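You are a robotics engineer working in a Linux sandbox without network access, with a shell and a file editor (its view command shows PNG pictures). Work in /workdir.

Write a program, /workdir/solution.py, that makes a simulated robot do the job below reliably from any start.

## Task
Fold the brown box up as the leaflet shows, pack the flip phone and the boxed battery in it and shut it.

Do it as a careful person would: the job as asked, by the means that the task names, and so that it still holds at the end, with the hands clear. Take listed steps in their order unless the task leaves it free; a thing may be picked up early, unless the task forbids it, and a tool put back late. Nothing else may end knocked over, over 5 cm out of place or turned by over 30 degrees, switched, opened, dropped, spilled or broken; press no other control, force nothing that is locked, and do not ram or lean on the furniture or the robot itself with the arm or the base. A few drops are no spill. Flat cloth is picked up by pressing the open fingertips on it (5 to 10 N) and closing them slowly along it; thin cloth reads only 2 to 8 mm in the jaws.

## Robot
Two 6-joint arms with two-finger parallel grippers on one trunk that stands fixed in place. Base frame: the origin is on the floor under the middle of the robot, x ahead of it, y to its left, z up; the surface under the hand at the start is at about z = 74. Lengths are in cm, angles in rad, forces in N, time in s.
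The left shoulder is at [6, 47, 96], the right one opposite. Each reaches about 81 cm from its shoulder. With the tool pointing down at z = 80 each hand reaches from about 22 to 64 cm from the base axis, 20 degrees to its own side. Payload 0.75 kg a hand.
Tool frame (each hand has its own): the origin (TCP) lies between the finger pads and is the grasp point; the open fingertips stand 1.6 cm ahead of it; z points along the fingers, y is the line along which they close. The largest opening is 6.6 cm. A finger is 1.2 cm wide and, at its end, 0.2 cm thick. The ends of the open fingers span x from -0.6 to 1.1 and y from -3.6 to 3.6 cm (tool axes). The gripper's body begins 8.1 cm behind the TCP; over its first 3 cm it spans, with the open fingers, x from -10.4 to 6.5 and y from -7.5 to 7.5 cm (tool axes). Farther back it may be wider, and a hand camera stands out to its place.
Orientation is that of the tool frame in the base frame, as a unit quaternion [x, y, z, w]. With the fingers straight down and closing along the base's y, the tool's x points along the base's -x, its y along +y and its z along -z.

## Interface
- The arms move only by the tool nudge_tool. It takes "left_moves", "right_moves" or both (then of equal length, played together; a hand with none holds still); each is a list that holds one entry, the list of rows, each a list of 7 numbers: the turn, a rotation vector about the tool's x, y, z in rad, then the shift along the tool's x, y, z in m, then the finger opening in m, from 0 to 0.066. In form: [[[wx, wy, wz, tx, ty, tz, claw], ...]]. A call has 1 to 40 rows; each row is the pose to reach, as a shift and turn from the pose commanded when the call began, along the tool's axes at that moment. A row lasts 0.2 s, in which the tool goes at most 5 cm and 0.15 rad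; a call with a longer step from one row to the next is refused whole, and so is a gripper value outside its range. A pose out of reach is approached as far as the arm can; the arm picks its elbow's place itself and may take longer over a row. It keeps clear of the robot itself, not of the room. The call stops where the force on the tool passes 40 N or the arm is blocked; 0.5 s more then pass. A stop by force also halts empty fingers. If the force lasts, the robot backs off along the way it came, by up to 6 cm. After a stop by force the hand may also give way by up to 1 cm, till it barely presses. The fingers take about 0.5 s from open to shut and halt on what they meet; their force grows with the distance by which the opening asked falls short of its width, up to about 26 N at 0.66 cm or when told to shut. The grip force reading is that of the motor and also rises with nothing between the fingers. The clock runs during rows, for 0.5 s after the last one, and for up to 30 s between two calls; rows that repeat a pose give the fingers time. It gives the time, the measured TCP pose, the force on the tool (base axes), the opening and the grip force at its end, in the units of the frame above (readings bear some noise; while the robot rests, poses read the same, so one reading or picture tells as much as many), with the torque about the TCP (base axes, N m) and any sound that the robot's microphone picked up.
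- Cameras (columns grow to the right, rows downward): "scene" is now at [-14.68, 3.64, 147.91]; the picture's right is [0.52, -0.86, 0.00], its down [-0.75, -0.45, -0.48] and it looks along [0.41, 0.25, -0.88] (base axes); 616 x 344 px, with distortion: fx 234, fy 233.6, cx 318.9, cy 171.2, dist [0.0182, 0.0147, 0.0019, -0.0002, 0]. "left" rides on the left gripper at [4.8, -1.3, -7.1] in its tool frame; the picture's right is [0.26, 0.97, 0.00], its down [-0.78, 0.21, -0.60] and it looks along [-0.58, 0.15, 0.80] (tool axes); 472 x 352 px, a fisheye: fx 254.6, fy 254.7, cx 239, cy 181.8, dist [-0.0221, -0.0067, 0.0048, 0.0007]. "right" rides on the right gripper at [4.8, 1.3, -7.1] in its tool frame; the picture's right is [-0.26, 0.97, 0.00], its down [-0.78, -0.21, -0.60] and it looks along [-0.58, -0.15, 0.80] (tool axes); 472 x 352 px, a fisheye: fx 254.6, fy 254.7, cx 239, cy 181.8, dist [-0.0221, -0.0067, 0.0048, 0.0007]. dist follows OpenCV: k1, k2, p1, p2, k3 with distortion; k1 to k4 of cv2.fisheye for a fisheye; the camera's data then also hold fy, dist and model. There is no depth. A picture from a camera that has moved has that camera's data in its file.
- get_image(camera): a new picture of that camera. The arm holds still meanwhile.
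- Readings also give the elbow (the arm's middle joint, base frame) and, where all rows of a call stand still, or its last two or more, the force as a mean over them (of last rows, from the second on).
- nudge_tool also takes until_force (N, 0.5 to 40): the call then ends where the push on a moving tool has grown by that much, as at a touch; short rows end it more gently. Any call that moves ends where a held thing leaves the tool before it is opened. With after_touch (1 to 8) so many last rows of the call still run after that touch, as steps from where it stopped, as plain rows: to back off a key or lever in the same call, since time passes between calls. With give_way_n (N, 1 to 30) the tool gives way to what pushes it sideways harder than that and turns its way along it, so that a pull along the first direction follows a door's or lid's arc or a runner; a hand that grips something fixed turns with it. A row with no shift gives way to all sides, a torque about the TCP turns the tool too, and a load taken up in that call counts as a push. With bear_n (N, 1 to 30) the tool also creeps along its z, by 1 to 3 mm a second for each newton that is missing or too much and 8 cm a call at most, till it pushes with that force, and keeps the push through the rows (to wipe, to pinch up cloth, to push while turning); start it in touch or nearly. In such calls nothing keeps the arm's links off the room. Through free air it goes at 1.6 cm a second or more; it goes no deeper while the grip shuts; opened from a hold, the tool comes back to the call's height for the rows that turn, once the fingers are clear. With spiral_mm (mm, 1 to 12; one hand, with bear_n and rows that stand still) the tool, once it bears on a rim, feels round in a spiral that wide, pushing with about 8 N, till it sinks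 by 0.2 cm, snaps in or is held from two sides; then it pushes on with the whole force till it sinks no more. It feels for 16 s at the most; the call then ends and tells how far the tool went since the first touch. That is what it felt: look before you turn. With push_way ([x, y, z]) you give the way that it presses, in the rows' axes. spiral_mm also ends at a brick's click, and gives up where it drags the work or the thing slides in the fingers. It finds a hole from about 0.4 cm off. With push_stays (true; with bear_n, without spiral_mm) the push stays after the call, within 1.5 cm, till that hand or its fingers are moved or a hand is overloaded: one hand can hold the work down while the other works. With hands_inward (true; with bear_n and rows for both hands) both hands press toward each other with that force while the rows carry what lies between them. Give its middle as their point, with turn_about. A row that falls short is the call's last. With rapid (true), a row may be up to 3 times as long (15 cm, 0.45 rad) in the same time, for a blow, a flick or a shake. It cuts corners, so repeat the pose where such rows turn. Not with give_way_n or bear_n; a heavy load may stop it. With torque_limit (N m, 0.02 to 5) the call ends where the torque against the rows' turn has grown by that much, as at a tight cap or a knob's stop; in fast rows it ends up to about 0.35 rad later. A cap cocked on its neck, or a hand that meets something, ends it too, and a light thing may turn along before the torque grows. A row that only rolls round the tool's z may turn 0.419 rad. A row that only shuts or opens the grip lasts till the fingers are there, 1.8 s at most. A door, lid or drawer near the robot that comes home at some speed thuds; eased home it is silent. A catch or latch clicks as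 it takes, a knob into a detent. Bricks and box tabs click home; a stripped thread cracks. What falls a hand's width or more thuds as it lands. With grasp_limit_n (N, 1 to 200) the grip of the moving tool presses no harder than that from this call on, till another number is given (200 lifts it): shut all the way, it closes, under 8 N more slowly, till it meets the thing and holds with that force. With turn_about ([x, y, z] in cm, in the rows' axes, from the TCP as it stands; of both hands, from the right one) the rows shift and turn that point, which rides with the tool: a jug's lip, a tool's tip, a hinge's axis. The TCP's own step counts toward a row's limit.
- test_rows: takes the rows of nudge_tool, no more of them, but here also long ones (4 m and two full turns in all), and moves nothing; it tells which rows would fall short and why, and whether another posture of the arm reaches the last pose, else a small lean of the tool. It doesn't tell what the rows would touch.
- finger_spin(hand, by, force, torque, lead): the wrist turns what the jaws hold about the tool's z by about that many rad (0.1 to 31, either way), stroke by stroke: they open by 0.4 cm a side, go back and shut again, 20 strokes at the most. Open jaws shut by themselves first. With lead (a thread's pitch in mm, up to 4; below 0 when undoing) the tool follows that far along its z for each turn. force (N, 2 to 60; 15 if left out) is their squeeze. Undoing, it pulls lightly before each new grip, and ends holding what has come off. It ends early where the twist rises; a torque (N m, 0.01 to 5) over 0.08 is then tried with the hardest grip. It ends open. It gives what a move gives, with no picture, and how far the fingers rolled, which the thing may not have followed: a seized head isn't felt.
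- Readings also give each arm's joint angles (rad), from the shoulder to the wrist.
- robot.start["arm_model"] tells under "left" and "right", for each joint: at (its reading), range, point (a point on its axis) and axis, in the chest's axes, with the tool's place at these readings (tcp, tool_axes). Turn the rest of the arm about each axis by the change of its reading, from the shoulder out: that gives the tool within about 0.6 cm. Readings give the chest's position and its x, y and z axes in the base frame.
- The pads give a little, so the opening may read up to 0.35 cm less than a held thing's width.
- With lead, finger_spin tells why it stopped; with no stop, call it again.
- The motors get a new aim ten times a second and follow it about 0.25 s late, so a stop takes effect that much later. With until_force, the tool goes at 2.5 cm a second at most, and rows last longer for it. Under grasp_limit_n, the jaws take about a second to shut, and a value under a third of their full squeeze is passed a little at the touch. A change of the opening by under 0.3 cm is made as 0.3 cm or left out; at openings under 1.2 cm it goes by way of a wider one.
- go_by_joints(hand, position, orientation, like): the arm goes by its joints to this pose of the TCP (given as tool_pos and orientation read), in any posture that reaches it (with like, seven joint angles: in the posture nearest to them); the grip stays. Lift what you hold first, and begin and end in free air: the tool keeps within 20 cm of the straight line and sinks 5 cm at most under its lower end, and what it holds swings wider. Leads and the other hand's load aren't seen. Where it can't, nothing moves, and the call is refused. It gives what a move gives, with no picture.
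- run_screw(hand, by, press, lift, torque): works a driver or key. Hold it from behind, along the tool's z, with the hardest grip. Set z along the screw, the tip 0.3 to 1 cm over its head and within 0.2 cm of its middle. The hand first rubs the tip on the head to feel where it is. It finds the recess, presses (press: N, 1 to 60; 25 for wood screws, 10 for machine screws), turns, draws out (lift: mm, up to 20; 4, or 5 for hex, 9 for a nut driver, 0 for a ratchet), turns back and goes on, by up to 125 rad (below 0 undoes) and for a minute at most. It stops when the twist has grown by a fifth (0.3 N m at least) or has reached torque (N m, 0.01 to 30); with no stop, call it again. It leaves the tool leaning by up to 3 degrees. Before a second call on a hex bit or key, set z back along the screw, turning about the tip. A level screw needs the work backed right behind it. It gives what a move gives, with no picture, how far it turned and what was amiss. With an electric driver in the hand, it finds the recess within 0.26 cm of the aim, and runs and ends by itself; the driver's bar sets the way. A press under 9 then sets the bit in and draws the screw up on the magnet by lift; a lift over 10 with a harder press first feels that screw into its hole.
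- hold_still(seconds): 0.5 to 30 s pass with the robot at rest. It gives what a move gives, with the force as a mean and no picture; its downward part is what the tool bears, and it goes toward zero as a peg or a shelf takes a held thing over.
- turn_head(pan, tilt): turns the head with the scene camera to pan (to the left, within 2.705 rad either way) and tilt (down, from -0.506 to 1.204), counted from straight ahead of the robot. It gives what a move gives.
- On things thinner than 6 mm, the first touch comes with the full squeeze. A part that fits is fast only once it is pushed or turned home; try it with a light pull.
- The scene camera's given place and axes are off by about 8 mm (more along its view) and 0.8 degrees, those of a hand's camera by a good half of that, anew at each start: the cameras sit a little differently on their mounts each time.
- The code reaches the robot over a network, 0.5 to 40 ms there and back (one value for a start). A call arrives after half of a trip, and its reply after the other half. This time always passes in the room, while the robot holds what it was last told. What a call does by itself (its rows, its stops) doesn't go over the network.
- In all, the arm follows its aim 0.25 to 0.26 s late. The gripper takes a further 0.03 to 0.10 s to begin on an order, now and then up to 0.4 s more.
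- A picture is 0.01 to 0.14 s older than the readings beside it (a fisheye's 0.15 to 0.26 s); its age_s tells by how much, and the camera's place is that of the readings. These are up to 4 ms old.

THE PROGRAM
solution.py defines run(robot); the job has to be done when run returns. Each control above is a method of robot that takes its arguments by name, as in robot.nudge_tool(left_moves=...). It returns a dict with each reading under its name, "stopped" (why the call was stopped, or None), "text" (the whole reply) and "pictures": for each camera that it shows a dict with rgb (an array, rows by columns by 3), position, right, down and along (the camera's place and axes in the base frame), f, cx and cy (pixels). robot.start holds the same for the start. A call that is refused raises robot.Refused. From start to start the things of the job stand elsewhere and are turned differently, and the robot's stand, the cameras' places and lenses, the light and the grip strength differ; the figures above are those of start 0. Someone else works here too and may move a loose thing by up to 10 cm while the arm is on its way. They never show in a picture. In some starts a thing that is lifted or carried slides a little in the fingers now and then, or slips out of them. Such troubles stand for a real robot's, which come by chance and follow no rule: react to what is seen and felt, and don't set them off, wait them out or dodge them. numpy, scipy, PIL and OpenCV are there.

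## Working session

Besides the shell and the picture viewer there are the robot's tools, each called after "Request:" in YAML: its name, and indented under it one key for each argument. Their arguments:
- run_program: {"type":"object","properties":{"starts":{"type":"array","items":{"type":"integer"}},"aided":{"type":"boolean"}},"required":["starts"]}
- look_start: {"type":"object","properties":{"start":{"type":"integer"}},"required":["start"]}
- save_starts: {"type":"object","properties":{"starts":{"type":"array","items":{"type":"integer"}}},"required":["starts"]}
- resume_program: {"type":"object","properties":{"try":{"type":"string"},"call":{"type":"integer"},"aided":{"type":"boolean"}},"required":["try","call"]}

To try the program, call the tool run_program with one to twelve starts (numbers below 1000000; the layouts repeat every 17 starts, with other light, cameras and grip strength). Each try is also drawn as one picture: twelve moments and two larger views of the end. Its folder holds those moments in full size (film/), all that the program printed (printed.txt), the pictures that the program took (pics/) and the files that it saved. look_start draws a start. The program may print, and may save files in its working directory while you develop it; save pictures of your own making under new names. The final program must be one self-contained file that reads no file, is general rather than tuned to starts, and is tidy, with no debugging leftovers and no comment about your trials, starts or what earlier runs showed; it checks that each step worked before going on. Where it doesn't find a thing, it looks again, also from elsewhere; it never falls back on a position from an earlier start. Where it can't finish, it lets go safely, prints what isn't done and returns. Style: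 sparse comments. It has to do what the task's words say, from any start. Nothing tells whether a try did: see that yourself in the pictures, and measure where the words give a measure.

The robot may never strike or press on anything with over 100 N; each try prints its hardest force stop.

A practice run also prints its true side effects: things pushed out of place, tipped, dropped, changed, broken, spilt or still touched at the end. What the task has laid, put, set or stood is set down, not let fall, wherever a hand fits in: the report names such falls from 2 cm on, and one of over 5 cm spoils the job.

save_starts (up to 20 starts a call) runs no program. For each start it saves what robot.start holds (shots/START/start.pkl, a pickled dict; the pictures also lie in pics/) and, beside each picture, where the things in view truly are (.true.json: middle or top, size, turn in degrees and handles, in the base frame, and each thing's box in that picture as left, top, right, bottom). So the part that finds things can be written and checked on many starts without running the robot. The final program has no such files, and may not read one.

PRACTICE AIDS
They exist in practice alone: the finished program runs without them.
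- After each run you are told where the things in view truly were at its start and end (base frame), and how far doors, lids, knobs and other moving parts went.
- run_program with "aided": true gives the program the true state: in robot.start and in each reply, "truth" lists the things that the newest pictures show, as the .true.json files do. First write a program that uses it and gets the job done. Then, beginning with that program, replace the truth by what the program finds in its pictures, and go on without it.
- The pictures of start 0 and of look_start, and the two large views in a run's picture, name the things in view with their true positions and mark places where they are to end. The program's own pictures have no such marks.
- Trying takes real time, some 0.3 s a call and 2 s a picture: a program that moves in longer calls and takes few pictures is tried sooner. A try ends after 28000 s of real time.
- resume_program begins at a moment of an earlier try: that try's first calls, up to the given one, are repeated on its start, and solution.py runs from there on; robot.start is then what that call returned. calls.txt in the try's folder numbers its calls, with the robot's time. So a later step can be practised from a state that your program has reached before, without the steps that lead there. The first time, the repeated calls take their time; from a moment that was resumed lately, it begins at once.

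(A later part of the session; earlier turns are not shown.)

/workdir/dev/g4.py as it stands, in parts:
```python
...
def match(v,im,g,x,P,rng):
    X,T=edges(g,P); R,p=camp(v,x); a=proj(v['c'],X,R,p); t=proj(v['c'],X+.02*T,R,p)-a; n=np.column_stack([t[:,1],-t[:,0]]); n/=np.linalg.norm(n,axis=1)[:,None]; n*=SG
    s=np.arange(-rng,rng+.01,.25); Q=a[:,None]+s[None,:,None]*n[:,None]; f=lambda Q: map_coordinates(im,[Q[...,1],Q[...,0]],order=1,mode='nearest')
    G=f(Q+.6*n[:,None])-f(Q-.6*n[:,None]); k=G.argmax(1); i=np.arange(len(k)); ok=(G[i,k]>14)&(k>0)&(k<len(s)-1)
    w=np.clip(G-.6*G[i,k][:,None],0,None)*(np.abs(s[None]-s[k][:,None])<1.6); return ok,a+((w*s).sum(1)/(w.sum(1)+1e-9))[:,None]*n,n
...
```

Request:
run_program:
  starts: [2,4,7]
  aided: true

```text
start 2: the program ran to its end; ended at 1384 s after 911 calls; force stops 0; side effects: none; picture: runs/043_start2/film.png
truly, at the start (base frame, cm): brown box middle [34.9, 9.5, 74.1], turned -78.0 degrees; flip phone middle [29.2, 36.7, 74.9], turned -63.0 degrees; brown box inside top [35.1, 9.5, 74.3], turned -78.0 degrees; boxed battery middle [47.9, -9.3, 74.8], turned 177.0 degrees; brown box right side middle [37.3, -1.6, 74.1], turned to 0.0 degrees (shut 90.0, open 0.0); brown box right front ear middle [29.5, -3.3, 74.1], turned to -0.0 degrees (shut 90.0, open 0.0); brown box right back ear middle [44.9, 0.1, 74.1], turned to 0.0 degrees (shut 90.0, open 0.0); brown box front wall middle [27.2, 7.8, 74.1], turned to -0.0 degrees (shut 90.0, open 0.0); brown box wall top middle [24.8, 7.3, 74.1], turned to -0.0 degrees (shut 90.0, open 0.0); brown box left lid wing middle [47.7, 22.8, 74.1], turned to 0.0 degrees (shut 90.0, open 0.0); brown box inner wall middle [22.4,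 6.7, 74.1], turned to -0.0 degrees (shut 90.0, open 0.0); brown box left back ear middle [40.1, 22.2, 74.1], turned to 0.0 degrees (shut 90.0, open 0.0); brown box back wall middle [42.5, 11.1, 74.1], turned to -0.0 degrees (shut 90.0, open 0.0); brown box right lid wing middle [52.1, 2.7, 74.1], turned to 0.0 degrees (shut 90.0, open 0.0); brown box left side middle [32.5, 20.5, 74.1], turned to 0.0 degrees (shut 90.0, open 0.0); brown box lid middle [49.7, 12.7, 74.1], turned to -0.0 degrees (shut 90.0, open 0.0)
truly, at the end (base frame, cm): brown box inside top [37.8, 2.2, 74.3], turned -1.0 degrees; red charging lead middle [29.0, -30.9, 74.2]; red small plug middle [42.1, -27.7, 74.4], turned -90.0 degrees; red large plug middle [42.2, -34.1, 74.4], turned -90.0 degrees; brown box wall top middle [37.6, -3.3, 78.4], turned to 94.1 degrees (shut 90.0, open 0.0); brown box left front ear middle [31.2, -3.1, 76.3], turned to 89.5 degrees (shut 90.0, open 0.0); brown box front wall middle [37.6, -3.6, 76.3], turned to 89.3 degrees (shut 90.0, open 0.0); brown box inner wall middle [37.6, -2.9, 76.3], turned to 84.9 degrees (shut 90.0, open 0.0); brown box lid flap middle [37.7, -2.5, 76.7], turned to 86.4 degrees (shut 90.0, open 0.0); yellow small plug middle [42.1, -40.5, 74.4], turned -90.0 degrees; yellow charging lead middle [29.0, -43.7, 74.2]; brown box lid middle [37.8, 2.8, 78.4], turned to 93.0 degrees (shut 90.0, open 0.0); brown box left side middle [28.6, 2.3, 76.3], turned to 89.8 degrees (shut 90.0, open 0.0); brown box left lid wing middle [29.3, 2.7, 76.9], turned to 96.9 degrees (shut 90.0, open 0.0); yellow large plug middle [42.2, -46.9, 74.4], turned -90.0 degrees; brown box right side middle [46.9, 1.9, 76.3], turned to 89.8 degrees (shut 90.0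, open 0.0)
truly, parts that move: brown box right side turns from 90 (shut) to 0 (open) degrees: 0 at the start, 0 to 143.6 on the way, 89.8 at the end; brown box right front ear turns from 90 (shut) to 0 (open) degrees: -0 at the start, -16.2 to 156.2 on the way, 89.5 at the end; brown box right back ear turns from 90 (shut) to 0 (open) degrees: 0 at the start, -16.6 to 158.3 on the way, 89.4 at the end; brown box front wall turns from 90 (shut) to 0 (open) degrees: -0 at the start, -0.2 to 90.8 on the way, 89.3 at the end; brown box wall top turns from 90 (shut) to 0 (open) degrees: -0 at the start, -0.1 to 97.9 on the way, 94.1 at the end; brown box left lid wing turns from 90 (shut) to 0 (open) degrees: 0 at the start, 0 to 163.6 on the way, 96.9 at the end; brown box inner wall turns from 90 (shut) to 0 (open) degrees: -0 at the start, -0 to 104.8 on the way, 84.9 at the end; brown box left back ear turns from 90 (shut) to 0 (open) degrees: 0 at the start, -36.2 to 157.4 on the way, 89.3 at the end

start 4: the program ran to its end; ended at 1026 s after 684 calls; force stops 0; side effects: none; picture: runs/043_start4/film.png
truly, at the start (base frame, cm): brown box middle [37.0, 12.4, 74.1], turned -102.0 degrees; flip phone middle [55.0, 41.3, 74.9], turned -96.0 degrees; brown box inside top [37.2, 12.4, 74.3], turned -102.0 degrees; boxed battery middle [54.9, -14.8, 74.8], turned 162.0 degrees; brown box left side middle [39.3, 23.5, 74.1], turned to 0.0 degrees (shut 90.0, open 0.0); brown box left front ear middle [31.4, 25.1, 74.1], turned to -0.0 degrees (shut 90.0, open 0.0); brown box left back ear middle [46.9, 21.9, 74.1], turned to 0.0 degrees (shut 90.0, open 0.0); brown box right front ear middle [26.9, 3.0, 74.1], turned to -0.0 degrees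 (shut 90.0, open 0.0); brown box right side middle [34.7, 1.3, 74.1], turned to 0.0 degrees (shut 90.0, open 0.0); brown box left lid wing middle [54.1, 19.4, 74.1], turned to 0.0 degrees (shut 90.0, open 0.0); brown box right back ear middle [42.3, -0.2, 74.1], turned to 0.0 degrees (shut 90.0, open 0.0); brown box front wall middle [29.3, 14.0, 74.1], turned to -0.0 degrees (shut 90.0, open 0.0); brown box wall top middle [26.9, 14.5, 74.1], turned to -0.0 degrees (shut 90.0, open 0.0); brown box inner wall middle [24.5, 15.0, 74.1], turned to -0.0 degrees (shut 90.0, open 0.0); brown box back wall middle [44.7, 10.9, 74.1], turned to -0.0 degrees (shut 90.0, open 0.0); brown box right lid wing middle [50.0, -0.7, 74.1], turned to 0.0 degrees (shut 90.0, open 0.0)
truly, at the end (base frame, cm): brown box inside top [37.6, 2.8, 74.3], turned 1.0 degrees; red charging lead middle [34.0, -30.9, 74.2]; red small plug middle [47.1, -27.7, 74.4], turned -90.0 degrees; brown box wall top middle [37.7, -2.8, 78.5], turned to 90.4 degrees (shut 90.0, open 0.0); brown box front wall middle [37.7, -3.1, 76.3], turned to 89.3 degrees (shut 90.0, open 0.0); brown box inner wall middle [37.7, -2.4, 76.3], turned to 88.7 degrees (shut 90.0, open 0.0); brown box lid flap middle [37.7, -1.9, 76.7], turned to 86.3 degrees (shut 90.0, open 0.0); red large plug middle [47.2, -34.1, 74.4], turned -90.0 degrees; yellow charging lead middle [34.0, -43.7, 74.2]; brown box left side middle [28.5, 2.4, 76.3], turned to 90.6 degrees (shut 90.0, open 0.0); brown box left lid wing middle [29.0, 2.9, 76.9], turned to 94.2 degrees (shut 90.0, open 0.0); brown box lid middle [37.6, 3.3, 78.4], turned to 93.2 degrees (shut 90.0, open 0.0); yellow small plug middle [47.1, -40.5, 74.4], turned -90.0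 degrees; brown box right side middle [46.8, 2.8, 76.3], turned to 89.8 degrees (shut 90.0, open 0.0); brown box left back ear middle [30.8, 7.8, 76.3], turned to 89.6 degrees (shut 90.0, open 0.0); yellow large plug middle [47.2, -46.9, 74.4], turned -90.0 degrees
truly, parts that move: brown box left side turns from 90 (shut) to 0 (open) degrees: 0 at the start, 0 to 150 on the way, 90.6 at the end; brown box left front ear turns from 90 (shut) to 0 (open) degrees: -0 at the start, -42.6 to 155.1 on the way, 89.6 at the end; brown box left back ear turns from 90 (shut) to 0 (open) degrees: 0 at the start, -42.5 to 158.8 on the way, 89.6 at the end; brown box right front ear turns from 90 (shut) to 0 (open) degrees: -0 at the start, -22.6 to 156.6 on the way, 89.5 at the end; brown box right side turns from 90 (shut) to 0 (open) degrees: 0 at the start, 0 to 146.2 on the way, 89.8 at the end; brown box left lid wing turns from 90 (shut) to 0 (open) degrees: 0 at the start, 0 to 160 on the way, 94.2 at the end; brown box right back ear turns from 90 (shut) to 0 (open) degrees: 0 at the start, -23 to 155.4 on the way, 89.3 at the end; brown box front wall turns from 90 (shut) to 0 (open) degrees: -0 at the start, -0.1 to 90.7 on the way, 89.3 at the end

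start 7: the program ran to its end; ended at 701 s after 461 calls; force stops 0; side effects: return box inner is still touched; picture: runs/043_start7/film.png
truly, at the start (base frame, cm): brown box middle [31.3, 20.6, 74.1], turned -63.0 degrees; flip phone middle [31.4, 53.1, 74.9], turned 47.0 degrees; brown box inside top [31.5, 20.7, 74.3], turned -63.0 degrees; boxed battery middle [30.8, -14.8, 74.8], turned 161.0 degrees; brown box right front ear middle [29.3, 6.9, 74.1], turned to -0.0 degrees (shut 90.0, open 0.0); brown box right side middle [36.4, 10.5, 74.1], turned to 0.0 degrees (shut 90.0, open 0.0); brown box wall top middle [22.1, 15.9, 74.1], turned to -0.0 degrees (shut 90.0, open 0.0); brown box inner wall middle [19.9, 14.8, 74.1], turned to -0.0 degrees (shut 90.0, open 0.0); brown box front wall middle [24.3, 17.1, 74.1], turned to -0.0 degrees (shut 90.0, open 0.0); brown box right back ear middle [43.3, 14.0, 74.1], turned to 0.0 degrees (shut 90.0, open 0.0); brown box left back ear middle [33.1, 34.2, 74.1], turned to 0.0 degrees (shut 90.0, open 0.0); brown box left side middle [26.2, 30.7, 74.1], turned to 0.0 degrees (shut 90.0, open 0.0); brown box left lid wing middle [40.4, 36.7, 74.1], turned to 0.0 degrees (shut 90.0, open 0.0); brown box back wall middle [38.3, 24.1, 74.1], turned to -0.0 degrees (shut 90.0, open 0.0); brown box left front ear middle [19.0, 27.1, 74.1], turned to -0.0 degrees (shut 90.0, open 0.0); brown box right lid wing middle [49.7, 18.4, 74.1], turned to 0.0 degrees (shut 90.0, open 0.0)
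truly, at the end (base frame, cm): brown box middle [39.7, 16.0, 74.2], turned -7.0 degrees; flip phone middle [31.4, 53.1, 74.9], turned 47.0 degrees; brown box inside top [39.7, 16.1, 74.3], turned -7.0 degrees; boxed battery middle [50.8, -13.1, 74.8], turned 179.0 degrees; brown box wall top middle [38.6, 7.2, 77.3], turned to 52.3 degrees (shut 90.0, open 0.0); brown box front wall middle [38.8, 8.7, 75.6], turned to 41.4 degrees (shut 90.0, open 0.0); brown box inner wall middle [38.7, 7.7, 79.7], turned to 9.0 degrees (shut 90.0, open 0.0); brown box left front ear middle [32.2, 10.9, 76.6], turned to 77.8 degrees (shut 90.0, open 0.0); brown box right front ear middle [45.5, 9.9, 76.4], turned to 89.7 degrees (shut 90.0, open 0.0); brown box left back ear middle [33.4, 22.1, 76.6], turned to 89.5 degrees (shut 90.0, open 0.0); brown box back wall middle [40.6, 23.7, 74.2], turned to -0.0 degrees (shut 90.0, open 0.0); brown box right back ear middle [47.1, 20.4, 76.4], turned to 90.8 degrees (shut 90.0, open 0.0); brown box lid middle [41.5, 31.0, 74.2], turned to -0.0 degrees (shut 90.0, open 0.0); brown box left side middle [30.3, 17.1, 76.3], turned to 82.4 degrees (shut 90.0, open 0.0); brown box right side middle [48.9, 14.9, 76.3], turned to 87.4 degrees (shut 90.0, open 0.0); brown box left lid wing middle [31.4, 32.5, 74.2], turned to 0.3 degrees (shut 90.0, open 0.0)
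truly, parts that move: brown box right front ear turns from 90 (shut) to 0 (open) degrees: -0 at the start, -26.4 to 155.3 on the way, 89.7 at the end; brown box right side turns from 90 (shut) to 0 (open) degrees: 0 at the start, 0 to 147.5 on the way, 87.4 at the end; brown box wall top turns from 90 (shut) to 0 (open) degrees: -0 at the start, -0.1 to 94.4 on the way, 52.3 at the end; brown box inner wall turns from 90 (shut) to 0 (open) degrees: -0 at the start, -0 to 22.6 on the way, 9 at the end; brown box front wall turns from 90 (shut) to 0 (open) degrees: -0 at the start, -0.2 to 91.7 on the way, 41.4 at the end; brown box right back ear turns from 90 (shut) to 0 (open) degrees: 0 at the start, -26.9 to 157.9 on the way, 90.8 at the end; brown box left back ear turns from 90 (shut) to 0 (open) degrees: 0 at the start, -69 to 155.7 on the way, 89.5 at the end; brown box left side turns from 90 (shut) to 0 (open) degrees: 0 at the start, 0 to 157.7 on the way, 82.4 at the end
```

View /workdir/runs/043_start4/film.png

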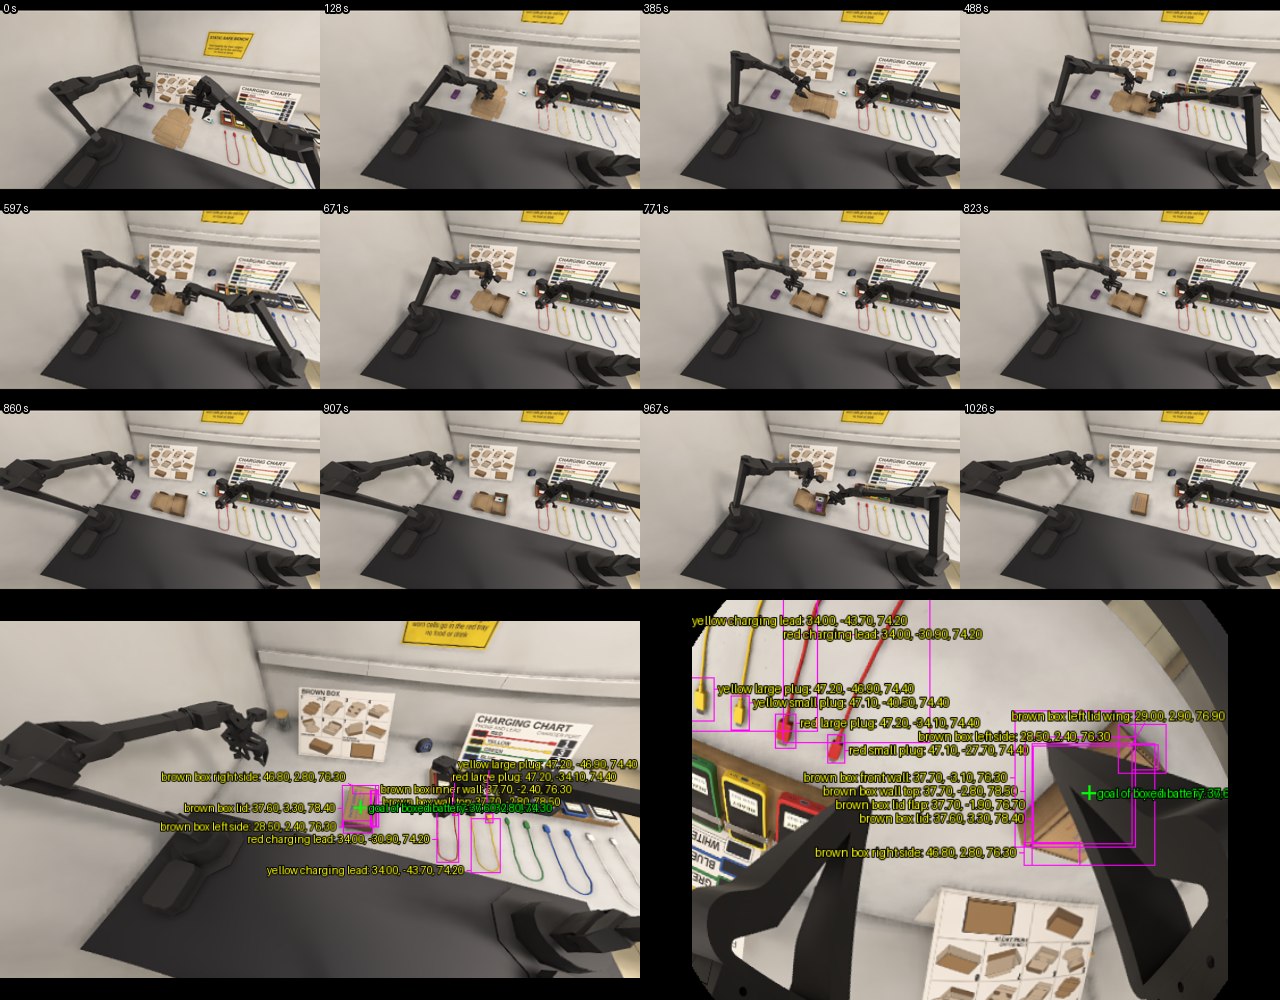

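```bash
cd /workdir; cp -r src /workdir/dev/src_043; for s in 2 4 7; do echo == $s; grep -E "^MARK (fold_|pack|shut|seat|roll|clear)|TROUBLE|FIXED|FAILED|heard|END|GAVE" runs/043_start$s/out.txt | grep -v "fold_ear\.[1-9]" | cut -c1-200; cat runs/043_start$s/printed.txt | tail -3; done
```

```text
== 2
MARK clear_table.0 42 t=53
MARK fold_sides.0 82 t=101
MARK fold_ls.0 82 t=101
LOOK17 #123 fold_sides:1176/fold:1170/bend:1159 ok [0.9  0.86] dpose [0.3 0.3 0.2] lbe=-15(+12.8)FIXED ls=89(+0.1) lfe=-15(+13.7)FIXED
MARK fold_rs.0 123 t=170
MARK fold_ears.0 283 t=449
MARK fold_ear.0 301 t=478
MARK fold_front.0 386 t=597
LOOK60 #409 se_front_wall:1270/hold_down:1083/approach:970 ok [0.97 0.98] dpose [ 0.4  0.2 -0. ] wt=8(-7.9) iw=10(+8.4)FIXED
LOOK62 #423 fold_front:1347/raise_front_wall:1283 ok [1.   0.96] dpose [0.4 0.3 0.2] fw=41(+3.5) wt=10(-8.9)FIXED
MARK roll_hem.0 423 t=655
MARK seat_hem.0 438 t=676
   ! #448 heard: click, click
LOOK63 #457 fold_front:1350/seat_hem:1332 ok [1.   0.97] dpose [0.5 0.2 0.5] wt=81(+7.1) iw=98(-10.1)FIXED
LOOK65 #467 fold_front:1350/seat_hem:1343 ok [1.   0.96] dpose [0.5 0.2 0.4] wt=91(-3.1) iw=88(+10.5)FIXED
MARK fold_lid_flaps.0 469 t=712
MARK fold_rlW.0 469 t=712
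MARK fold_llW.0 558 t=848
MARK fold_lf.0 618 t=943
TROUBLE #732 the lid flap does not stay up ['where:1743', 'fold_lid_flaps:1182', 'where:1743', 'fold:1171']
MARK fold_lid_flaps.1 736 t=1124
MARK fold_rlW.1 736 t=1124
MARK fold_llW.1 750 t=1150
MARK fold_lf.1 750 t=1150
MARK pack_things.0 795 t=1219
MARK pack_b.0 808 t=1240
MARK pack_f.0 837 t=1270
MARK shut.0 863 t=1301
END t=1384 {'rs': 90, 'rfe': 90, 'rbe': 89, 'fw': 89, 'wt': 94, 'llW': 97, 'iw': 85, 'lbe': 89, 'bw': 87, 'rlW': 94, 'ls': 90, 'l': 93, 'lfe': 90, 'lf': 86}
== 4
MARK clear_table.0 42 t=54
MARK fold_sides.0 61 t=79
MARK fold_ls.0 61 t=79
LOOK18 #108 fold_sides:1176/fold:1170/bend:1159 ok [0.73 0.94] dpose [ 0.9 -0.3 -0.9] ls=89(-1.6) lfe=-19(+15.1)FIXED lbe=-19(+13.8)FIXED
MARK fold_rs.0 108 t=159
MARK fold_ears.0 224 t=359
MARK fold_ear.0 241 t=388
MARK fold_front.0 325 t=508
LOOK53 #342 old_front:1347/raise_front_wall:1263/bend:1159 ok [0.96 0.98] dpose [ 0.6 -0.4 -0.4] wt=9(-8.7)FIXED iw=6(+8.0)
MARK roll_hem.0 361 t=565
MARK seat_hem.0 377 t=590
   ! #384 heard: click, click
MARK fold_lid_flaps.0 407 t=626
MARK fold_rlW.0 407 t=626
MARK fold_llW.0 450 t=691
MARK fold_lf.0 480 t=741
LOOK75 #528 fold_lid_flaps:1182/fold:1170/bend:1159 ok [0.98 0.97] dpose [ 0.6 -0.5 -1.1] wt=90(+8.1)FIXED lf=2(+2.1)
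MARK pack_things.0 545 t=837
MARK pack_b.0 560 t=860
MARK pack_f.0 589 t=892
TROUBLE #599 stopped in row 7 (left hand): the held thing left the tool; the commanded pose is now the measured one ['where:1743', 'pack_things:1524', 'where:1743', 'pack:1503', 'carry:1459', 'path:19
MARK pack_things.1 603 t=907
MARK pack_b.1 603 t=907
MARK pack_f.1 603 t=907
MARK shut.0 632 t=940
END t=1026 {'ls': 91, 'lfe': 90, 'lbe': 90, 'rfe': 90, 'rs': 90, 'llW': 94, 'rbe': 89, 'fw': 89, 'wt': 90, 'iw': 89, 'bw': 87, 'rlW': 98, 'l': 93, 'lf': 86}
== 7
MARK clear_table.0 42 t=52
MARK fold_sides.0 61 t=74
MARK fold_ls.0 61 t=74
LOOK19 #115 fold_sides:1176/fold:1170/bend:1159 ok [0.85 0.86] dpose [ 0.4  0.1 -0.3] lbe=-38(+32.6)FIXED ls=94(+0.3) lfe=-38(+35.4)FIXED
MARK fold_rs.0 115 t=170
MARK fold_ears.0 261 t=422
MARK fold_ear.0 281 t=452
LOOK50 #330 fold_ears:1250/fold_ear:1238 ok [0.99 0.98] dpose [ 0.3 -0.   0.4] lbe=44(+0.4) lfe=61(+33.7)FIXED
MARK fold_front.0 358 t=557
LOOK56 #370 old_front:1347/raise_front_wall:1263/bend:1159 ok [0.95 0.95] dpose [ 0.3 -0.   0.1] wt=8(-8.2)FIXED iw=0(+6.8) lfe=55(+5.3)
LOOK59 #388 fold_front:1347/raise_front_wall:1283 ok [0.98 0.97] dpose [0.4 0.1 0.2] wt=11(-4.6) fw=40(+2.2) ls=74(+14.6)FIXED lfe=69(-9.3)FIXED
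MARK roll_hem.0 388 t=604
MARK seat_hem.0 403 t=624
LOOK60 #420 fold_front:1350/seat_hem:1332 FAILED [0.19 0.24] dpose [-0.8 -8.8 -3.8] wt=52(+36.4)FIXED iw=10(+78.4)FIXED fw=44(+46.1)FIXED ls=85(+4.9) lfe=81(+8.9)FIXED
TROUBLE #421 the right hand cannot reach [38.  6. 83.] ['where:1743', 'fold_front:1350', 'where:1743', 'seat_hem:1337', 'approach:969', 'travel:976']
MARK fold_front.1 428 t=657
MARK roll_hem.1 449 t=687
TROUBLE #461 the right hand cannot reach [38.  6. 78.] ['where:1743', 'fold_front:1348', 'where:1743', 'roll_hem:1316', 'path:194', 'drive_:1697']
GAVE UP
END t=702 {'rfe': 90, 'rs': 87, 'wt': 52, 'iw': 9, 'fw': 41, 'rbe': 91, 'lbe': 90, 'ls': 82, 'llW': 0, 'bw': 0, 'lfe': 78, 'rlW': 0, 'l': 0, 'lf': 0}
```

```bash
cd /workdir && cat > dev/seg.sh <<'EOF'
#!/bin/bash
# seg.sh RUN FROMCALL TOCALL [width]
f=$(ls -d /workdir/runs/$1* | head -1)
awk -v a=$2 -v b=$3 '{ if (match($0,/#[0-9]+/)) n=substr($0,RSTART+1,RLENGTH-1)+0; if (n>=a && n<=b) print }' $f/out.txt | grep -v "settle:" | sed -E 's/^(#[0-9]+|LOOK[0-9]+ #[0-9]+|SIGHT[0-9]+ #[0-9]+) [^ ]*\/([a-z_]+:[0-9]+) /\1 \2 /; s/\[ +/[/g; s/ +/ /g; s/\. / /g; s/\.\]/]/g' | cut -c1-${4:-150}
EOF
chmod +x dev/seg.sh; dev/seg.sh 043_start7 100 116; echo; dev/seg.sh 043_start7 318 345; echo; dev/seg.sh 043_start7 376 403
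```

```text
LOOK17 #101 bend:1159 ok [0.97 0.95] dpose [0.4 0.1 -0.4] lbe=-0(-0.9) ls=74(+0.4) lfe=-0(-0.7)
MARK move_box.3 101 t=142
#102 travel:224 l [1.5 8.2 8.1] e [-0.2 0 0 ] g6.60 F [-4 5 1] 
LOOK18 #104 approach:970 ok [0.97 0.91] dpose [0.4 0.1 -0.4] lfe=-0(+0.9)
#105 bend:1130 l [1.3 4.8 5.3] e [-0.2 -0 -0 ] g6.60 F [-0 -2 3] 
#108 bend:1132 l [1.5 4.9 0.3] e [0 0 0.1] g6.60 F [-2 2 19] 
#109 bend:1134 l [1.6 4.9 0.2] e [0.1 0.1 -0 ] g4.90 F [-2 4 22] ls=76 box[34.2 14.8 30 ]
#110 bend:1149 l [1.5 5 0.2] e [0 -0.3 -0.1] g2.76 F [-8 10 27] lbe=-7 ls=138 lfe=-7
#111 bend:1152 l [1.6 5.4 0.6] e [0.1 0.1 0.3] g2.02 F [0 1 23] lbe=-20 ls=146 lfe=-20
#113 bend:1156 l [1.4 5.1 6.3] e [-0.1 -0 -0.2] g6.60 F [5 -6 -4] lbe=-38 ls=94 lfe=-38 box[34.4 14.4 30 ]
LOOK19 #115 bend:1159 ok [0.85 0.86] dpose [0.4 0.1 -0.3] lbe=-38(+32.6)FIXED ls=94(+0.3) lfe=-38(+35.4)FIXED
MARK fold_rs.0 115 t=170
MARK move_box.4 115 t=170
#116 travel:212 l [-0.1 9 8.3] e [-0.1 -0.2 0 ] g6.60 F [6 -4 -3] 

#318 hold_down:1084 r [-8.6 -0.2 1.8] e [-0.1 -0.2 0.3] g6.60 F [-4 -4 4] 
#321 hold_down:1086 r [-8.3 0.1 0.6] e [0.2 0.1 0.3] g6.55 F [4 6 20] box[38 3.4 86 ]
MARK fold_ear.2 321 t=502
#322 travel:224 l [7.9 10.3 8.1] e [0.2 -0 -0 ] g4.49 F [6 -6 -3] 
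LOOK49 #324 approach:970 ok [0.97 0.99] dpose [0.3 0 -0.2]
#325 fold_ear:1214 l [7.7 12.6 5.5] e [0.1 0 0 ] g4.49 F [0 -2 2] 
#326 fold_ear:1216 l [7.7 12.5 1.7] e [0.1 -0 0.1] g4.49 F [-0 -2 2] 
#327 fold_ear:1219 l [6.3 6.1 1.3] e [1.2 0.3 -0.3] g4.63 F [-11 20 8] lbe=89 ls=92 lfe=92
#328 fold_ear:1220 l [8.4 7.7 6.5] e [0.1 -0.1 -0 ] g4.49 F [-1 1 -4] lbe=44 lfe=61
LOOK50 #330 fold_ear:1238 ok [0.99 0.98] dpose [0.3 -0 0.4] lbe=44(+0.4) lfe=61(+33.7)FIXED
#331 travel:212 l [8.6 8.6 6.3] e [-0.2 -0.2 -0.2] g0.55 F [7 -5 -3] 
#332 fold_ear:1228 l [8.8 8.9 2.2] e [-0 0.1 0.2] g0.55 F [1 -1 4] 
#333 fold_ear:1230 l [5.6 5.8 2 ] e [0.1 -0 0 ] g4.46 F [-4 6 2] lbe=101
#334 fold_ear:1232 l [2.8 7.4 1.9] e [0.1 -0.1 -0.1] g1.78 F [-4 8 2] lbe=155 ls=91 box[38.1 3.2 85 ]
#336 fold_ear:1235 l [6.8 6.3 6.4] e [0 0.1 -0.1] g4.61 F [-2 0 -5] lbe=90
LOOK51 #338 fold_ear:1238 ok [0.98 0.96] dpose [0.2 0 0.3] lbe=90(+0.1)
MARK fold_ear.3 338 t=526
#339 travel:224 l [8.9 -9 7.9] e [0.2 0.2 -0.2] g4.61 F [-10 6 0] 
LOOK52 #341 approach:970 ok [0.94 0.97] dpose [0.3 0 0.2]
#342 fold_ear:1214 l [8.4 -11.4 5.6] e [-0 0 0.1] g4.61 F [-8 6 2] 
#343 fold_ear:1216 l [8.6 -11.2 1.3] e [0.1 0.2 -0.3] g4.61 F [-4 3 2] 
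#344 fold_ear:1219 l [5.6 -6.6 1.8] e [0.4 -0.6 0.2] g4.61 F [-7 10 2] rs=89 fw=2 rbe=108 TILT2
#345 fold_ear:1220 l [8.5 -8.4 6.3] e [0.2 -0.3 -0.2] g4.61 F [-1 0 -4] fw=-0 rbe=54

#378 hold_down:1086 l [2.3 0.1 0.5] e [0.1 0.1 0.2] g1.92 F [0 -7 25] 
#379 travel:212 r [-16.7 0 6.3] e [-0.2 0 -0.2] g6.60 F [3 3 -5] 
LOOK58 #381 approach:970 ok [0.98 0.97] dpose [0.3 -0 -0 ] iw=0(+2.7) lfe=55(+4.5)
#382 raise_front_wall:1272 r [-16.1 0.1 1.3] e [-0.1 0.1 0 ] g6.60 F [1 1 3] 
#383 raise_front_wall:1274 r [-14.2 -0.2 0.1] e [0.1 -0.2 -0.1] g6.60 F [-3 -4 4] 
#384 raise_front_wall:1276 r [-6.6 -0.5 6.9] e [-0.5 -0.5 -0.1] g3.98 F [-5 -9 2] wt=18 iw=7 fw=76 ls=69 lfe=84
#386 raise_front_wall:1280 r [-15.3 0.1 4.8] e [-0.3 0.1 -0.2] g6.60 F [3 3 -5] wt=11 iw=3 fw=40 ls=74 lfe=69
LOOK59 #388 raise_front_wall:1283 ok [0.98 0.97] dpose [0.4 0.1 0.2] wt=11(-4.6) fw=40(+2.2) ls=74(+14.6)FIXED lfe=69(-9.3)FIXED
MARK roll_hem.0 388 t=604
#389 roll_hem:1303 r [-11.2 -0.1 5.7] e [0.1 -0.1 0.2] g4.25 F [-5 -5 4] fw=45
#390 roll_hem:1308 r [-7.4 0.1 7.6] e [0.1 0.1 -0.1] g3.91 F [-0 -3 -5] wt=14 fw=73 ls=70 lfe=83
#391 roll_hem:1308 r [-5.3 0.5 8 ] e [0.4 0.5 0.2] g4.99 F [-4 -8 3] wt=15 iw=6 fw=87 lfe=88 box[37.6 3.1 84 ]
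#392 roll_hem:1308 r [-4 0.5 7.6] e [0.2 0.5 0.1] g6.07 F [-5 -8 6] wt=24 iw=11 fw=91 ls=73 lfe=96
#393 roll_hem:1308 r [-3 0.5 6.8] e [0.3 0.5 0 ] g6.10 F [-4 -6 9] rfe=102 wt=38 iw=15 ls=77 lfe=98
#394 roll_hem:1310 r [-2.7 0.3 4 ] e [-0.4 0.3 -0.6] g4.03 F [-5 -4 6] rfe=93 rs=88 wt=85 iw=23 fw=89 ls=89 lfe=90
#395 roll_hem:1312 l [12.9 0.2 9.8] e [0.4 0.3 -0.2] g2.02 F [6 -3 -5] wt=89 iw=21
 ! #396 stopped in row 3 (right hand): the held thing left the tool; the commanded pose is now the measured one
#397 roll_hem:1316 r [-3.6 0.3 4.1] e [-0.5 0.3 -0.8] g2.95 F [-0 2 0] rfe=89 wt=94 iw=17 fw=86 box[37.6 2.9 85 ]
 ! #398 stopped in row 3 (right hand): the held thing left the tool; the commanded pose is now the measured one
#399 roll_hem:1316 r [-4.7 -0.3 4.8] e [-0.6 -0.3 -0.3] g1.92 F [2 3 1] wt=52 iw=10 fw=50 lfe=87 box[38.1 6.7 87 ]
#400 roll_hem:1316 r [-5.4 0.1 2.8] e [-1.2 0.1 -1.7] g1.92 F [-5 -6 4] fw=30 lfe=81 box[38.1 7.7 85 ]
#401 roll_hem:1316 r [-5.5 0 2.1] e [-1.4 0 -1.8] g1.63 F [-5 -7 2] fw=37 ls=86
#402 roll_hem:1316 r [-5.3 -0.3 1.5] e [-1.1 -0.3 -1.5] g1.63 F [-7 -9 3] fw=43 box[38.1 7.9 85 ]
#403 roll_hem:1316 r [-3.2 -0.5 0.6] e [-0.4 -0.5 -0.6] g2.88 F [-7 -12 2] fw=48 box[38.5 10.5 85 ]
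MARK seat_hem.0 403 t=624
```

```bash
cd /workdir && dev/seg.sh 043_start4 343 407; echo;  dev/seg.sh 043_start2 412 456
```

```text
#343 travel:224 r [-14.9 -0 9.7] e [0.1 0.2 -0.2] g6.54 F [7 4 -4] 
#344 travel:224 l [2.4 0.2 8.9] e [-0.3 0.2 -0 ] g2.03 F [-5 6 3] 
LOOK54 #346 approach:970 ok [0.94 0.98] dpose [0.6 -0.4 -0.3] iw=6(+3.0)
#347 hold_down:1084 l [1.9 0.3 1.5] e [-0.3 0.3 0 ] g2.03 F [-5 5 3] 
#350 hold_down:1086 l [2.2 0 0.4] e [-0 0 0.1] g1.96 F [1 -8 24] 
#351 travel:212 r [-16.5 0.2 6.4] e [0 0.2 -0.1] g6.54 F [-2 -1 -1] 
LOOK55 #353 approach:970 ok [0.93 0.98] dpose [0.6 -0.5 -0.5] iw=6(+2.7)
#354 raise_front_wall:1272 r [-15.9 0.2 1.4] e [0.1 0.2 0.1] g6.54 F [2 1 2] 
#356 raise_front_wall:1274 r [-14.1 -0.1 0.3] e [0.2 -0.1 0.1] g6.54 F [-5 -4 3] 
#357 raise_front_wall:1276 r [-6.4 -0.6 7 ] e [-0.3 -0.6 0 ] g3.95 F [-6 -8 4] fw=73 wt=19 iw=14
#359 raise_front_wall:1280 r [-15 0.1 4.7] e [0 0.1 -0.3] g6.61 F [4 5 -6] fw=40 wt=11 iw=9 box[37.8 3.5 86 ]
LOOK56 #361 raise_front_wall:1283 ok [0.91 0.97] dpose [0.6 -0.4 -0.3] fw=40(+1.9) wt=11(-4.0)
MARK roll_hem.0 361 t=565
#362 roll_hem:1303 r [-10.8 -0.3 5.8] e [0.1 -0.3 0.1] g4.20 F [-3 -2 2] fw=45
#363 roll_hem:1308 r [-7.1 0.1 7.8] e [0.4 0.1 0 ] g3.88 F [-1 -2 -5] fw=72 wt=14
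#364 roll_hem:1308 r [-5.1 0.3 8.1] e [0.5 0.3 0.2] g5.04 F [-5 -7 4] fw=85 iw=11
#365 roll_hem:1308 r [-3.6 0.3 7.7] e [0.6 0.3 0.3] g6.05 F [-5 -7 6] lfe=91 fw=91 wt=21 iw=16
#366 roll_hem:1308 r [-2.8 0.3 7.1] e [0.5 0.3 0.3] g6.05 F [-2 -5 8] wt=30 iw=21
#367 roll_hem:1310 r [-2.5 0.2 4.4] e [-0.1 0.2 -0.2] g3.99 F [-5 -5 7] ls=87 lfe=97 rfe=96 wt=74 iw=23
#368 roll_hem:1312 l [12.5 -0.2 9.8] e [-0 -0.2 -0.1] g2.03 F [6 -3 -4] wt=76
#369 roll_hem:1316 r [-3.5 0.2 4.4] e [-0.3 0.2 -0.5] g3.04 F [4 6 0] ls=89 lfe=89 rfe=89 rs=88 fw=86 wt=86 iw=16 box[37.6 3.7 87 ]
 ! #370 stopped in row 3 (right hand): the held thing left the tool; the commanded pose is now the measured one
#371 roll_hem:1316 r [-4.5 0.2 4.5] e [-0.3 0.2 -0.5] g1.78 F [2 4 2] fw=81 wt=90 iw=15 box[37.6 3.9 88 ]
#372 roll_hem:1316 r [-4.3 0.1 4.3] e [-0.1 0.1 -0.2] g1.78 F [-6 -7 14] lfe=91 rfe=91 rs=90 fw=84 wt=93
 ! #373 stopped in row 3 (right hand): the held thing left the tool; the commanded pose is now the measured one
#374 roll_hem:1316 r [-4.4 0.1 3.6] e [-0.2 0.1 -0.3] g1.71 F [2 5 7] ls=91 rfe=90 fw=88 wt=96 iw=46 box[37.6 3.5 88 ]
 ! #375 stopped in row 4 (right hand): the held thing left the tool; the commanded pose is now the measured one
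#376 roll_hem:1316 r [-4.5 -0 3.1] e [-0.3 -0 0.1] g1.47 F [-7 -10 14] wt=98 iw=58
#377 roll_hem:1316 r [-3 -0.5 1.2] e [-0.2 -0.5 0 ] g2.76 F [-8 -11 6] iw=54 box[38 3.4 87 ]
MARK seat_hem.0 377 t=590
#378 seat_hem:1322 r [-2.9 -0.5 1.2] e [-0.1 -0.5 -0 ] g2.76 F [-0 -3 -2] box[38 3.6 87 ]
 ! #379 stopped in row 3 (right hand): the held thing left the tool; the commanded pose is now the measured one
#380 seat_hem:1322 r [-3.4 -0.3 1.3] e [0.1 -0.3 0.1] g2.20 F [8 12 -1] iw=62 box[37.8 3.7 87 ]
#381 seat_hem:1322 r [-3.9 -0.3 1.4] e [0.2 -0.3 0.2] g1.85 F [3 4 0] wt=85 iw=78 TILT1
#382 seat_hem:1324 r [-4.7 -0.2 1.4] e [0.1 -0.2 0.2] g0.84 F [3 4 -1] fw=90 wt=71 iw=109 TILT1
#383 seat_hem:1324 r [-4.7 -0.2 1.4] e [0.1 -0.2 0.6] g0.84 F [-4 -3 26] wt=73
 ! #384 heard: click, click
#384 seat_hem:1324 r [-4.4 -0.4 1.1] e [0.4 -0.4 0.3] g1.05 F [-7 -13 23] wt=80 iw=100 box[38 4 87]
#385 seat_hem:1324 r [-4.5 -0.3 1.2] e [0.3 -0.3 0.4] g0.84 F [6 11 15] box[37.9 3.8 86 ] TILT1
#386 seat_hem:1324 r [-4.6 -0.3 1 ] e [0.2 -0.3 0.2] g1.08 F [-8 -16 24] 
#387 seat_hem:1324 r [-4.6 -0.3 1 ] e [0.2 -0.3 0.2] g0.84 F [8 12 14] TILT1
#388 seat_hem:1324 r [-4.7 -0.3 0.8] e [0.1 -0.3 -0 ] g1.08 F [-7 -14 22] 
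#389 seat_hem:1324 r [-4.6 -0.2 0.8] e [0.1 -0.2 0 ] g0.84 F [7 11 14] TILT1
#390 seat_hem:1324 r [-4.5 -0.2 0.6] e [0.3 -0.2 -0.2] g1.08 F [-6 -12 20] wt=82 iw=99 box[37.9 4 86 ]
#391 seat_hem:1324 r [-4.9 -0 0.7] e [-0.1 -0 -0.3] g0.84 F [8 12 -3] box[37.7 3.5 87 ]
#392 seat_hem:1325 r [-3.2 -0.4 1.3] e [-0 -0.4 0.1] g2.52 F [-7 -13 2] box[37.7 3.7 87 ]
#393 seat_hem:1326 r [-4.5 -0.5 8 ] e [-0.1 -0.3 -0.3] g2.52 F [5 7 -3] 
LOOK57 #395 seat_hem:1332 ok [0.98 0.98] dpose [0.6 -0.4 -0.9] wt=82(+7.9) iw=97(-7.7)
#396 travel:224 r [-4.9 0.1 8 ] e [-0.3 0.1 -0.5] g6.61 F [1 2 -3] 
LOOK58 #398 approach:970 ok [1 0.98] dpose [0.6 -0.4 -0.8] lfe=90(+2.8) wt=82(+7.9) iw=97(-7.6)
#399 seat_hem:1338 r [-4.9 -0.2 5.9] e [0 -0.2 0.5] g6.61 F [1 2 2] 
#402 seat_hem:1340 r [-4.8 -0 4.6] e [0.1 -0 0.2] g6.54 F [-3 -2 33] wt=90 iw=89
#403 seat_hem:1341 r [-4.9 0 6.4] e [-0 0 -0.5] g6.61 F [0 2 -5] 
LOOK59 #405 seat_hem:1343 ok [1 0.98] dpose [0.6 -0.4 -0.9] lfe=90(+3.1)
#406 travel:215 r [-4.8 0.1 11.3] e [-0.1 0 -0.6] g6.61 F [1 1 -4] 
#407 travel:224 r [-25.8 4.8 18.8] e [-0.1 0.2 -0 ] g6.61 F [5 5 -1] 
MARK fold_lid_flaps.0 407 t=626
MARK fold_rlW.0 407 t=626
MARK move_box.17 407 t=626

#412 hold_down:1086 l [2.2 0.1 0.4] e [0 0.1 0.1] g1.97 F [-0 -6 25] 
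#413 travel:212 r [-16.6 0.4 6.3] e [-0.1 0.4 -0.2] g6.56 F [5 4 -3] 
LOOK61 #415 approach:970 ok [0.95 0.98] dpose [0.4 0.3 0.3] wt=8(-7.8)
#416 raise_front_wall:1272 r [-15.8 0.4 1.2] e [0.2 0.4 -0.1] g6.56 F [2 2 2] 
#418 raise_front_wall:1274 r [-14.2 -0.3 0.2] e [0.1 -0.3 0 ] g6.56 F [-5 -4 4] 
#419 raise_front_wall:1276 r [-6.5 -0.8 7 ] e [-0.4 -0.8 -0.1] g3.98 F [-5 -7 3] fw=74 wt=17 iw=18
#421 raise_front_wall:1280 r [-15.1 -0.1 4.8] e [-0.1 -0.1 -0.2] g6.60 F [6 5 -5] fw=41 wt=10 iw=12
LOOK62 #423 raise_front_wall:1283 ok [1 0.96] dpose [0.4 0.3 0.2] fw=41(+3.5) wt=10(-8.9)FIXED
MARK roll_hem.0 423 t=655
#424 roll_hem:1303 r [-10.6 -0.3 6.1] e [-0.2 -0.3 -0 ] g4.79 F [-4 -4 2] fw=49
#425 roll_hem:1308 r [-7.3 -0 7.9] e [0.2 -0 0.1] g4.05 F [-1 -2 -5] fw=71 wt=12 iw=13 box[38.1 2.9 85 ]
#426 roll_hem:1308 r [-5.2 0.3 8 ] e [0.4 0.3 0.1] g5.03 F [-6 -6 3] fw=84
#427 roll_hem:1308 r [-3.8 0.3 7.7] e [0.4 0.3 0.2] g6.05 F [-5 -6 5] fw=91 wt=18 iw=20
#428 roll_hem:1308 r [-2.9 0.3 7 ] e [0.3 0.3 0.2] g6.05 F [-4 -4 7] wt=27 iw=26 lfe=91
#429 roll_hem:1310 r [-2.6 0 4.3] e [-0.2 0 -0.3] g4.01 F [-6 -6 6] rs=86 rfe=97 wt=69 iw=29 lfe=96
#430 roll_hem:1312 l [12.5 -0.2 9.8] e [-0 -0.1 -0.2] g2.04 F [7 -5 -4] wt=71
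 ! #431 stopped in row 3 (right hand): the held thing left the tool; the commanded pose is now the measured one
#432 roll_hem:1316 r [-3.7 -0.1 4.4] e [-0.5 -0.1 -0.5] g2.92 F [5 6 -0] rs=88 rfe=89 fw=81 wt=82 iw=23 ls=88 lfe=89 box[38.1 3.1 85 ]
 ! #433 stopped in row 3 (right hand): the held thing left the tool; the commanded pose is now the measured one
#434 roll_hem:1316 r [-4.6 -0.1 4.8] e [-0.4 -0.1 -0.2] g1.84 F [5 6 2] fw=80 wt=72 iw=18 ls=90 box[38.2 3.6 86 ]
#435 roll_hem:1316 r [-4.7 -0.2 4.4] e [-0.5 -0.2 -0.1] g1.87 F [-6 -7 14] rs=90 fw=78 wt=91
#436 roll_hem:1316 r [-4.3 -0.3 4.4] e [-0.1 -0.3 0.5] g1.63 F [-6 -7 17] rfe=95 fw=82 iw=20 lfe=95
#437 roll_hem:1316 r [-4 -0.4 4.3] e [0.2 -0.4 1.3] g1.56 F [-8 -9 21] rs=92 rfe=97 fw=84 ls=92 lfe=96 box[38.3 3.8 86 ]
#438 roll_hem:1316 r [-2.1 -1 3.3] e [0.7 -1 2.1] g2.99 F [-3 -4 13] rfe=92 wt=87 iw=42 lfe=92 box[38.6 4.1 86 ]
MARK seat_hem.0 438 t=676
#439 seat_hem:1322 r [-2.5 -0.7 1.8] e [0.3 -0.7 0.6] g2.86 F [5 6 -0] rfe=90 fw=88 wt=98 iw=46 lfe=90 box[38.3 3.6 85 ]
 ! #440 stopped in row 2 (right hand): the held thing left the tool; the commanded pose is now the measured one
 ! #441 stopped in row 3 (right hand): the held thing left the tool; the commanded pose is now the measured one
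#442 seat_hem:1322 r [-3.2 -0.5 1.8] e [0.3 -0.5 0.6] g2.14 F [7 11 1] iw=58
#443 seat_hem:1322 r [-3.7 -0.4 1.8] e [0.4 -0.4 0.6] g1.90 F [8 12 1] wt=95 iw=63 box[38.1 3.4 85 ]
#444 seat_hem:1324 r [-4.3 -0.4 1.8] e [0.5 -0.4 0.6] g1.73 F [6 12 0] rs=89 wt=88 iw=74 box[38 3.2 85 ]
#445 seat_hem:1324 r [-4.3 -0.4 1.9] e [0.5 -0.4 1.1] g1.73 F [-0 1 31] 
#446 seat_hem:1324 r [-4.3 -0.3 1.7] e [0.5 -0.3 0.9] g1.97 F [-8 -15 26] rfe=92 fw=91 wt=81 iw=81 lfe=93
#447 seat_hem:1324 r [-4.7 -0.4 1.4] e [0.1 -0.4 0.6] g0.82 F [4 8 18] rfe=90 wt=76 iw=105 ls=90 lfe=90 TILT1
 ! #448 heard: click, click
#448 seat_hem:1324 r [-4.5 -0.4 1.3] e [0.3 -0.4 0.5] g1.05 F [-7 -12 23] wt=80 iw=101 box[38.2 3.6 85 ]
#449 seat_hem:1324 r [-4.6 -0.4 1.2] e [0.2 -0.4 0.4] g0.82 F [7 10 15] box[38.1 3.4 85 ] TILT2
#450 seat_hem:1324 r [-4.6 -0.3 1.1] e [0.2 -0.3 0.3] g1.05 F [-6 -12 24] 
#451 seat_hem:1324 r [-4.6 -0.3 1 ] e [0.2 -0.3 0.2] g0.82 F [6 11 14] TILT1
#452 seat_hem:1324 r [-4.5 -0.3 0.9] e [0.3 -0.3 0.1] g1.05 F [-8 -14 21] 
#453 seat_hem:1324 r [-5 -0.2 0.8] e [-0.2 -0.2 -0.2] g0.82 F [7 12 -1] box[37.9 3 85 ]
#454 seat_hem:1325 r [-3.3 -0.4 1.3] e [-0.1 -0.4 0.1] g2.45 F [-6 -9 1] iw=98 box[37.9 3.2 85 ]
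#455 seat_hem:1326 r [-4.6 -0.5 8 ] e [-0.2 -0.2 -0.3] g2.45 F [0 1 -4] 
```

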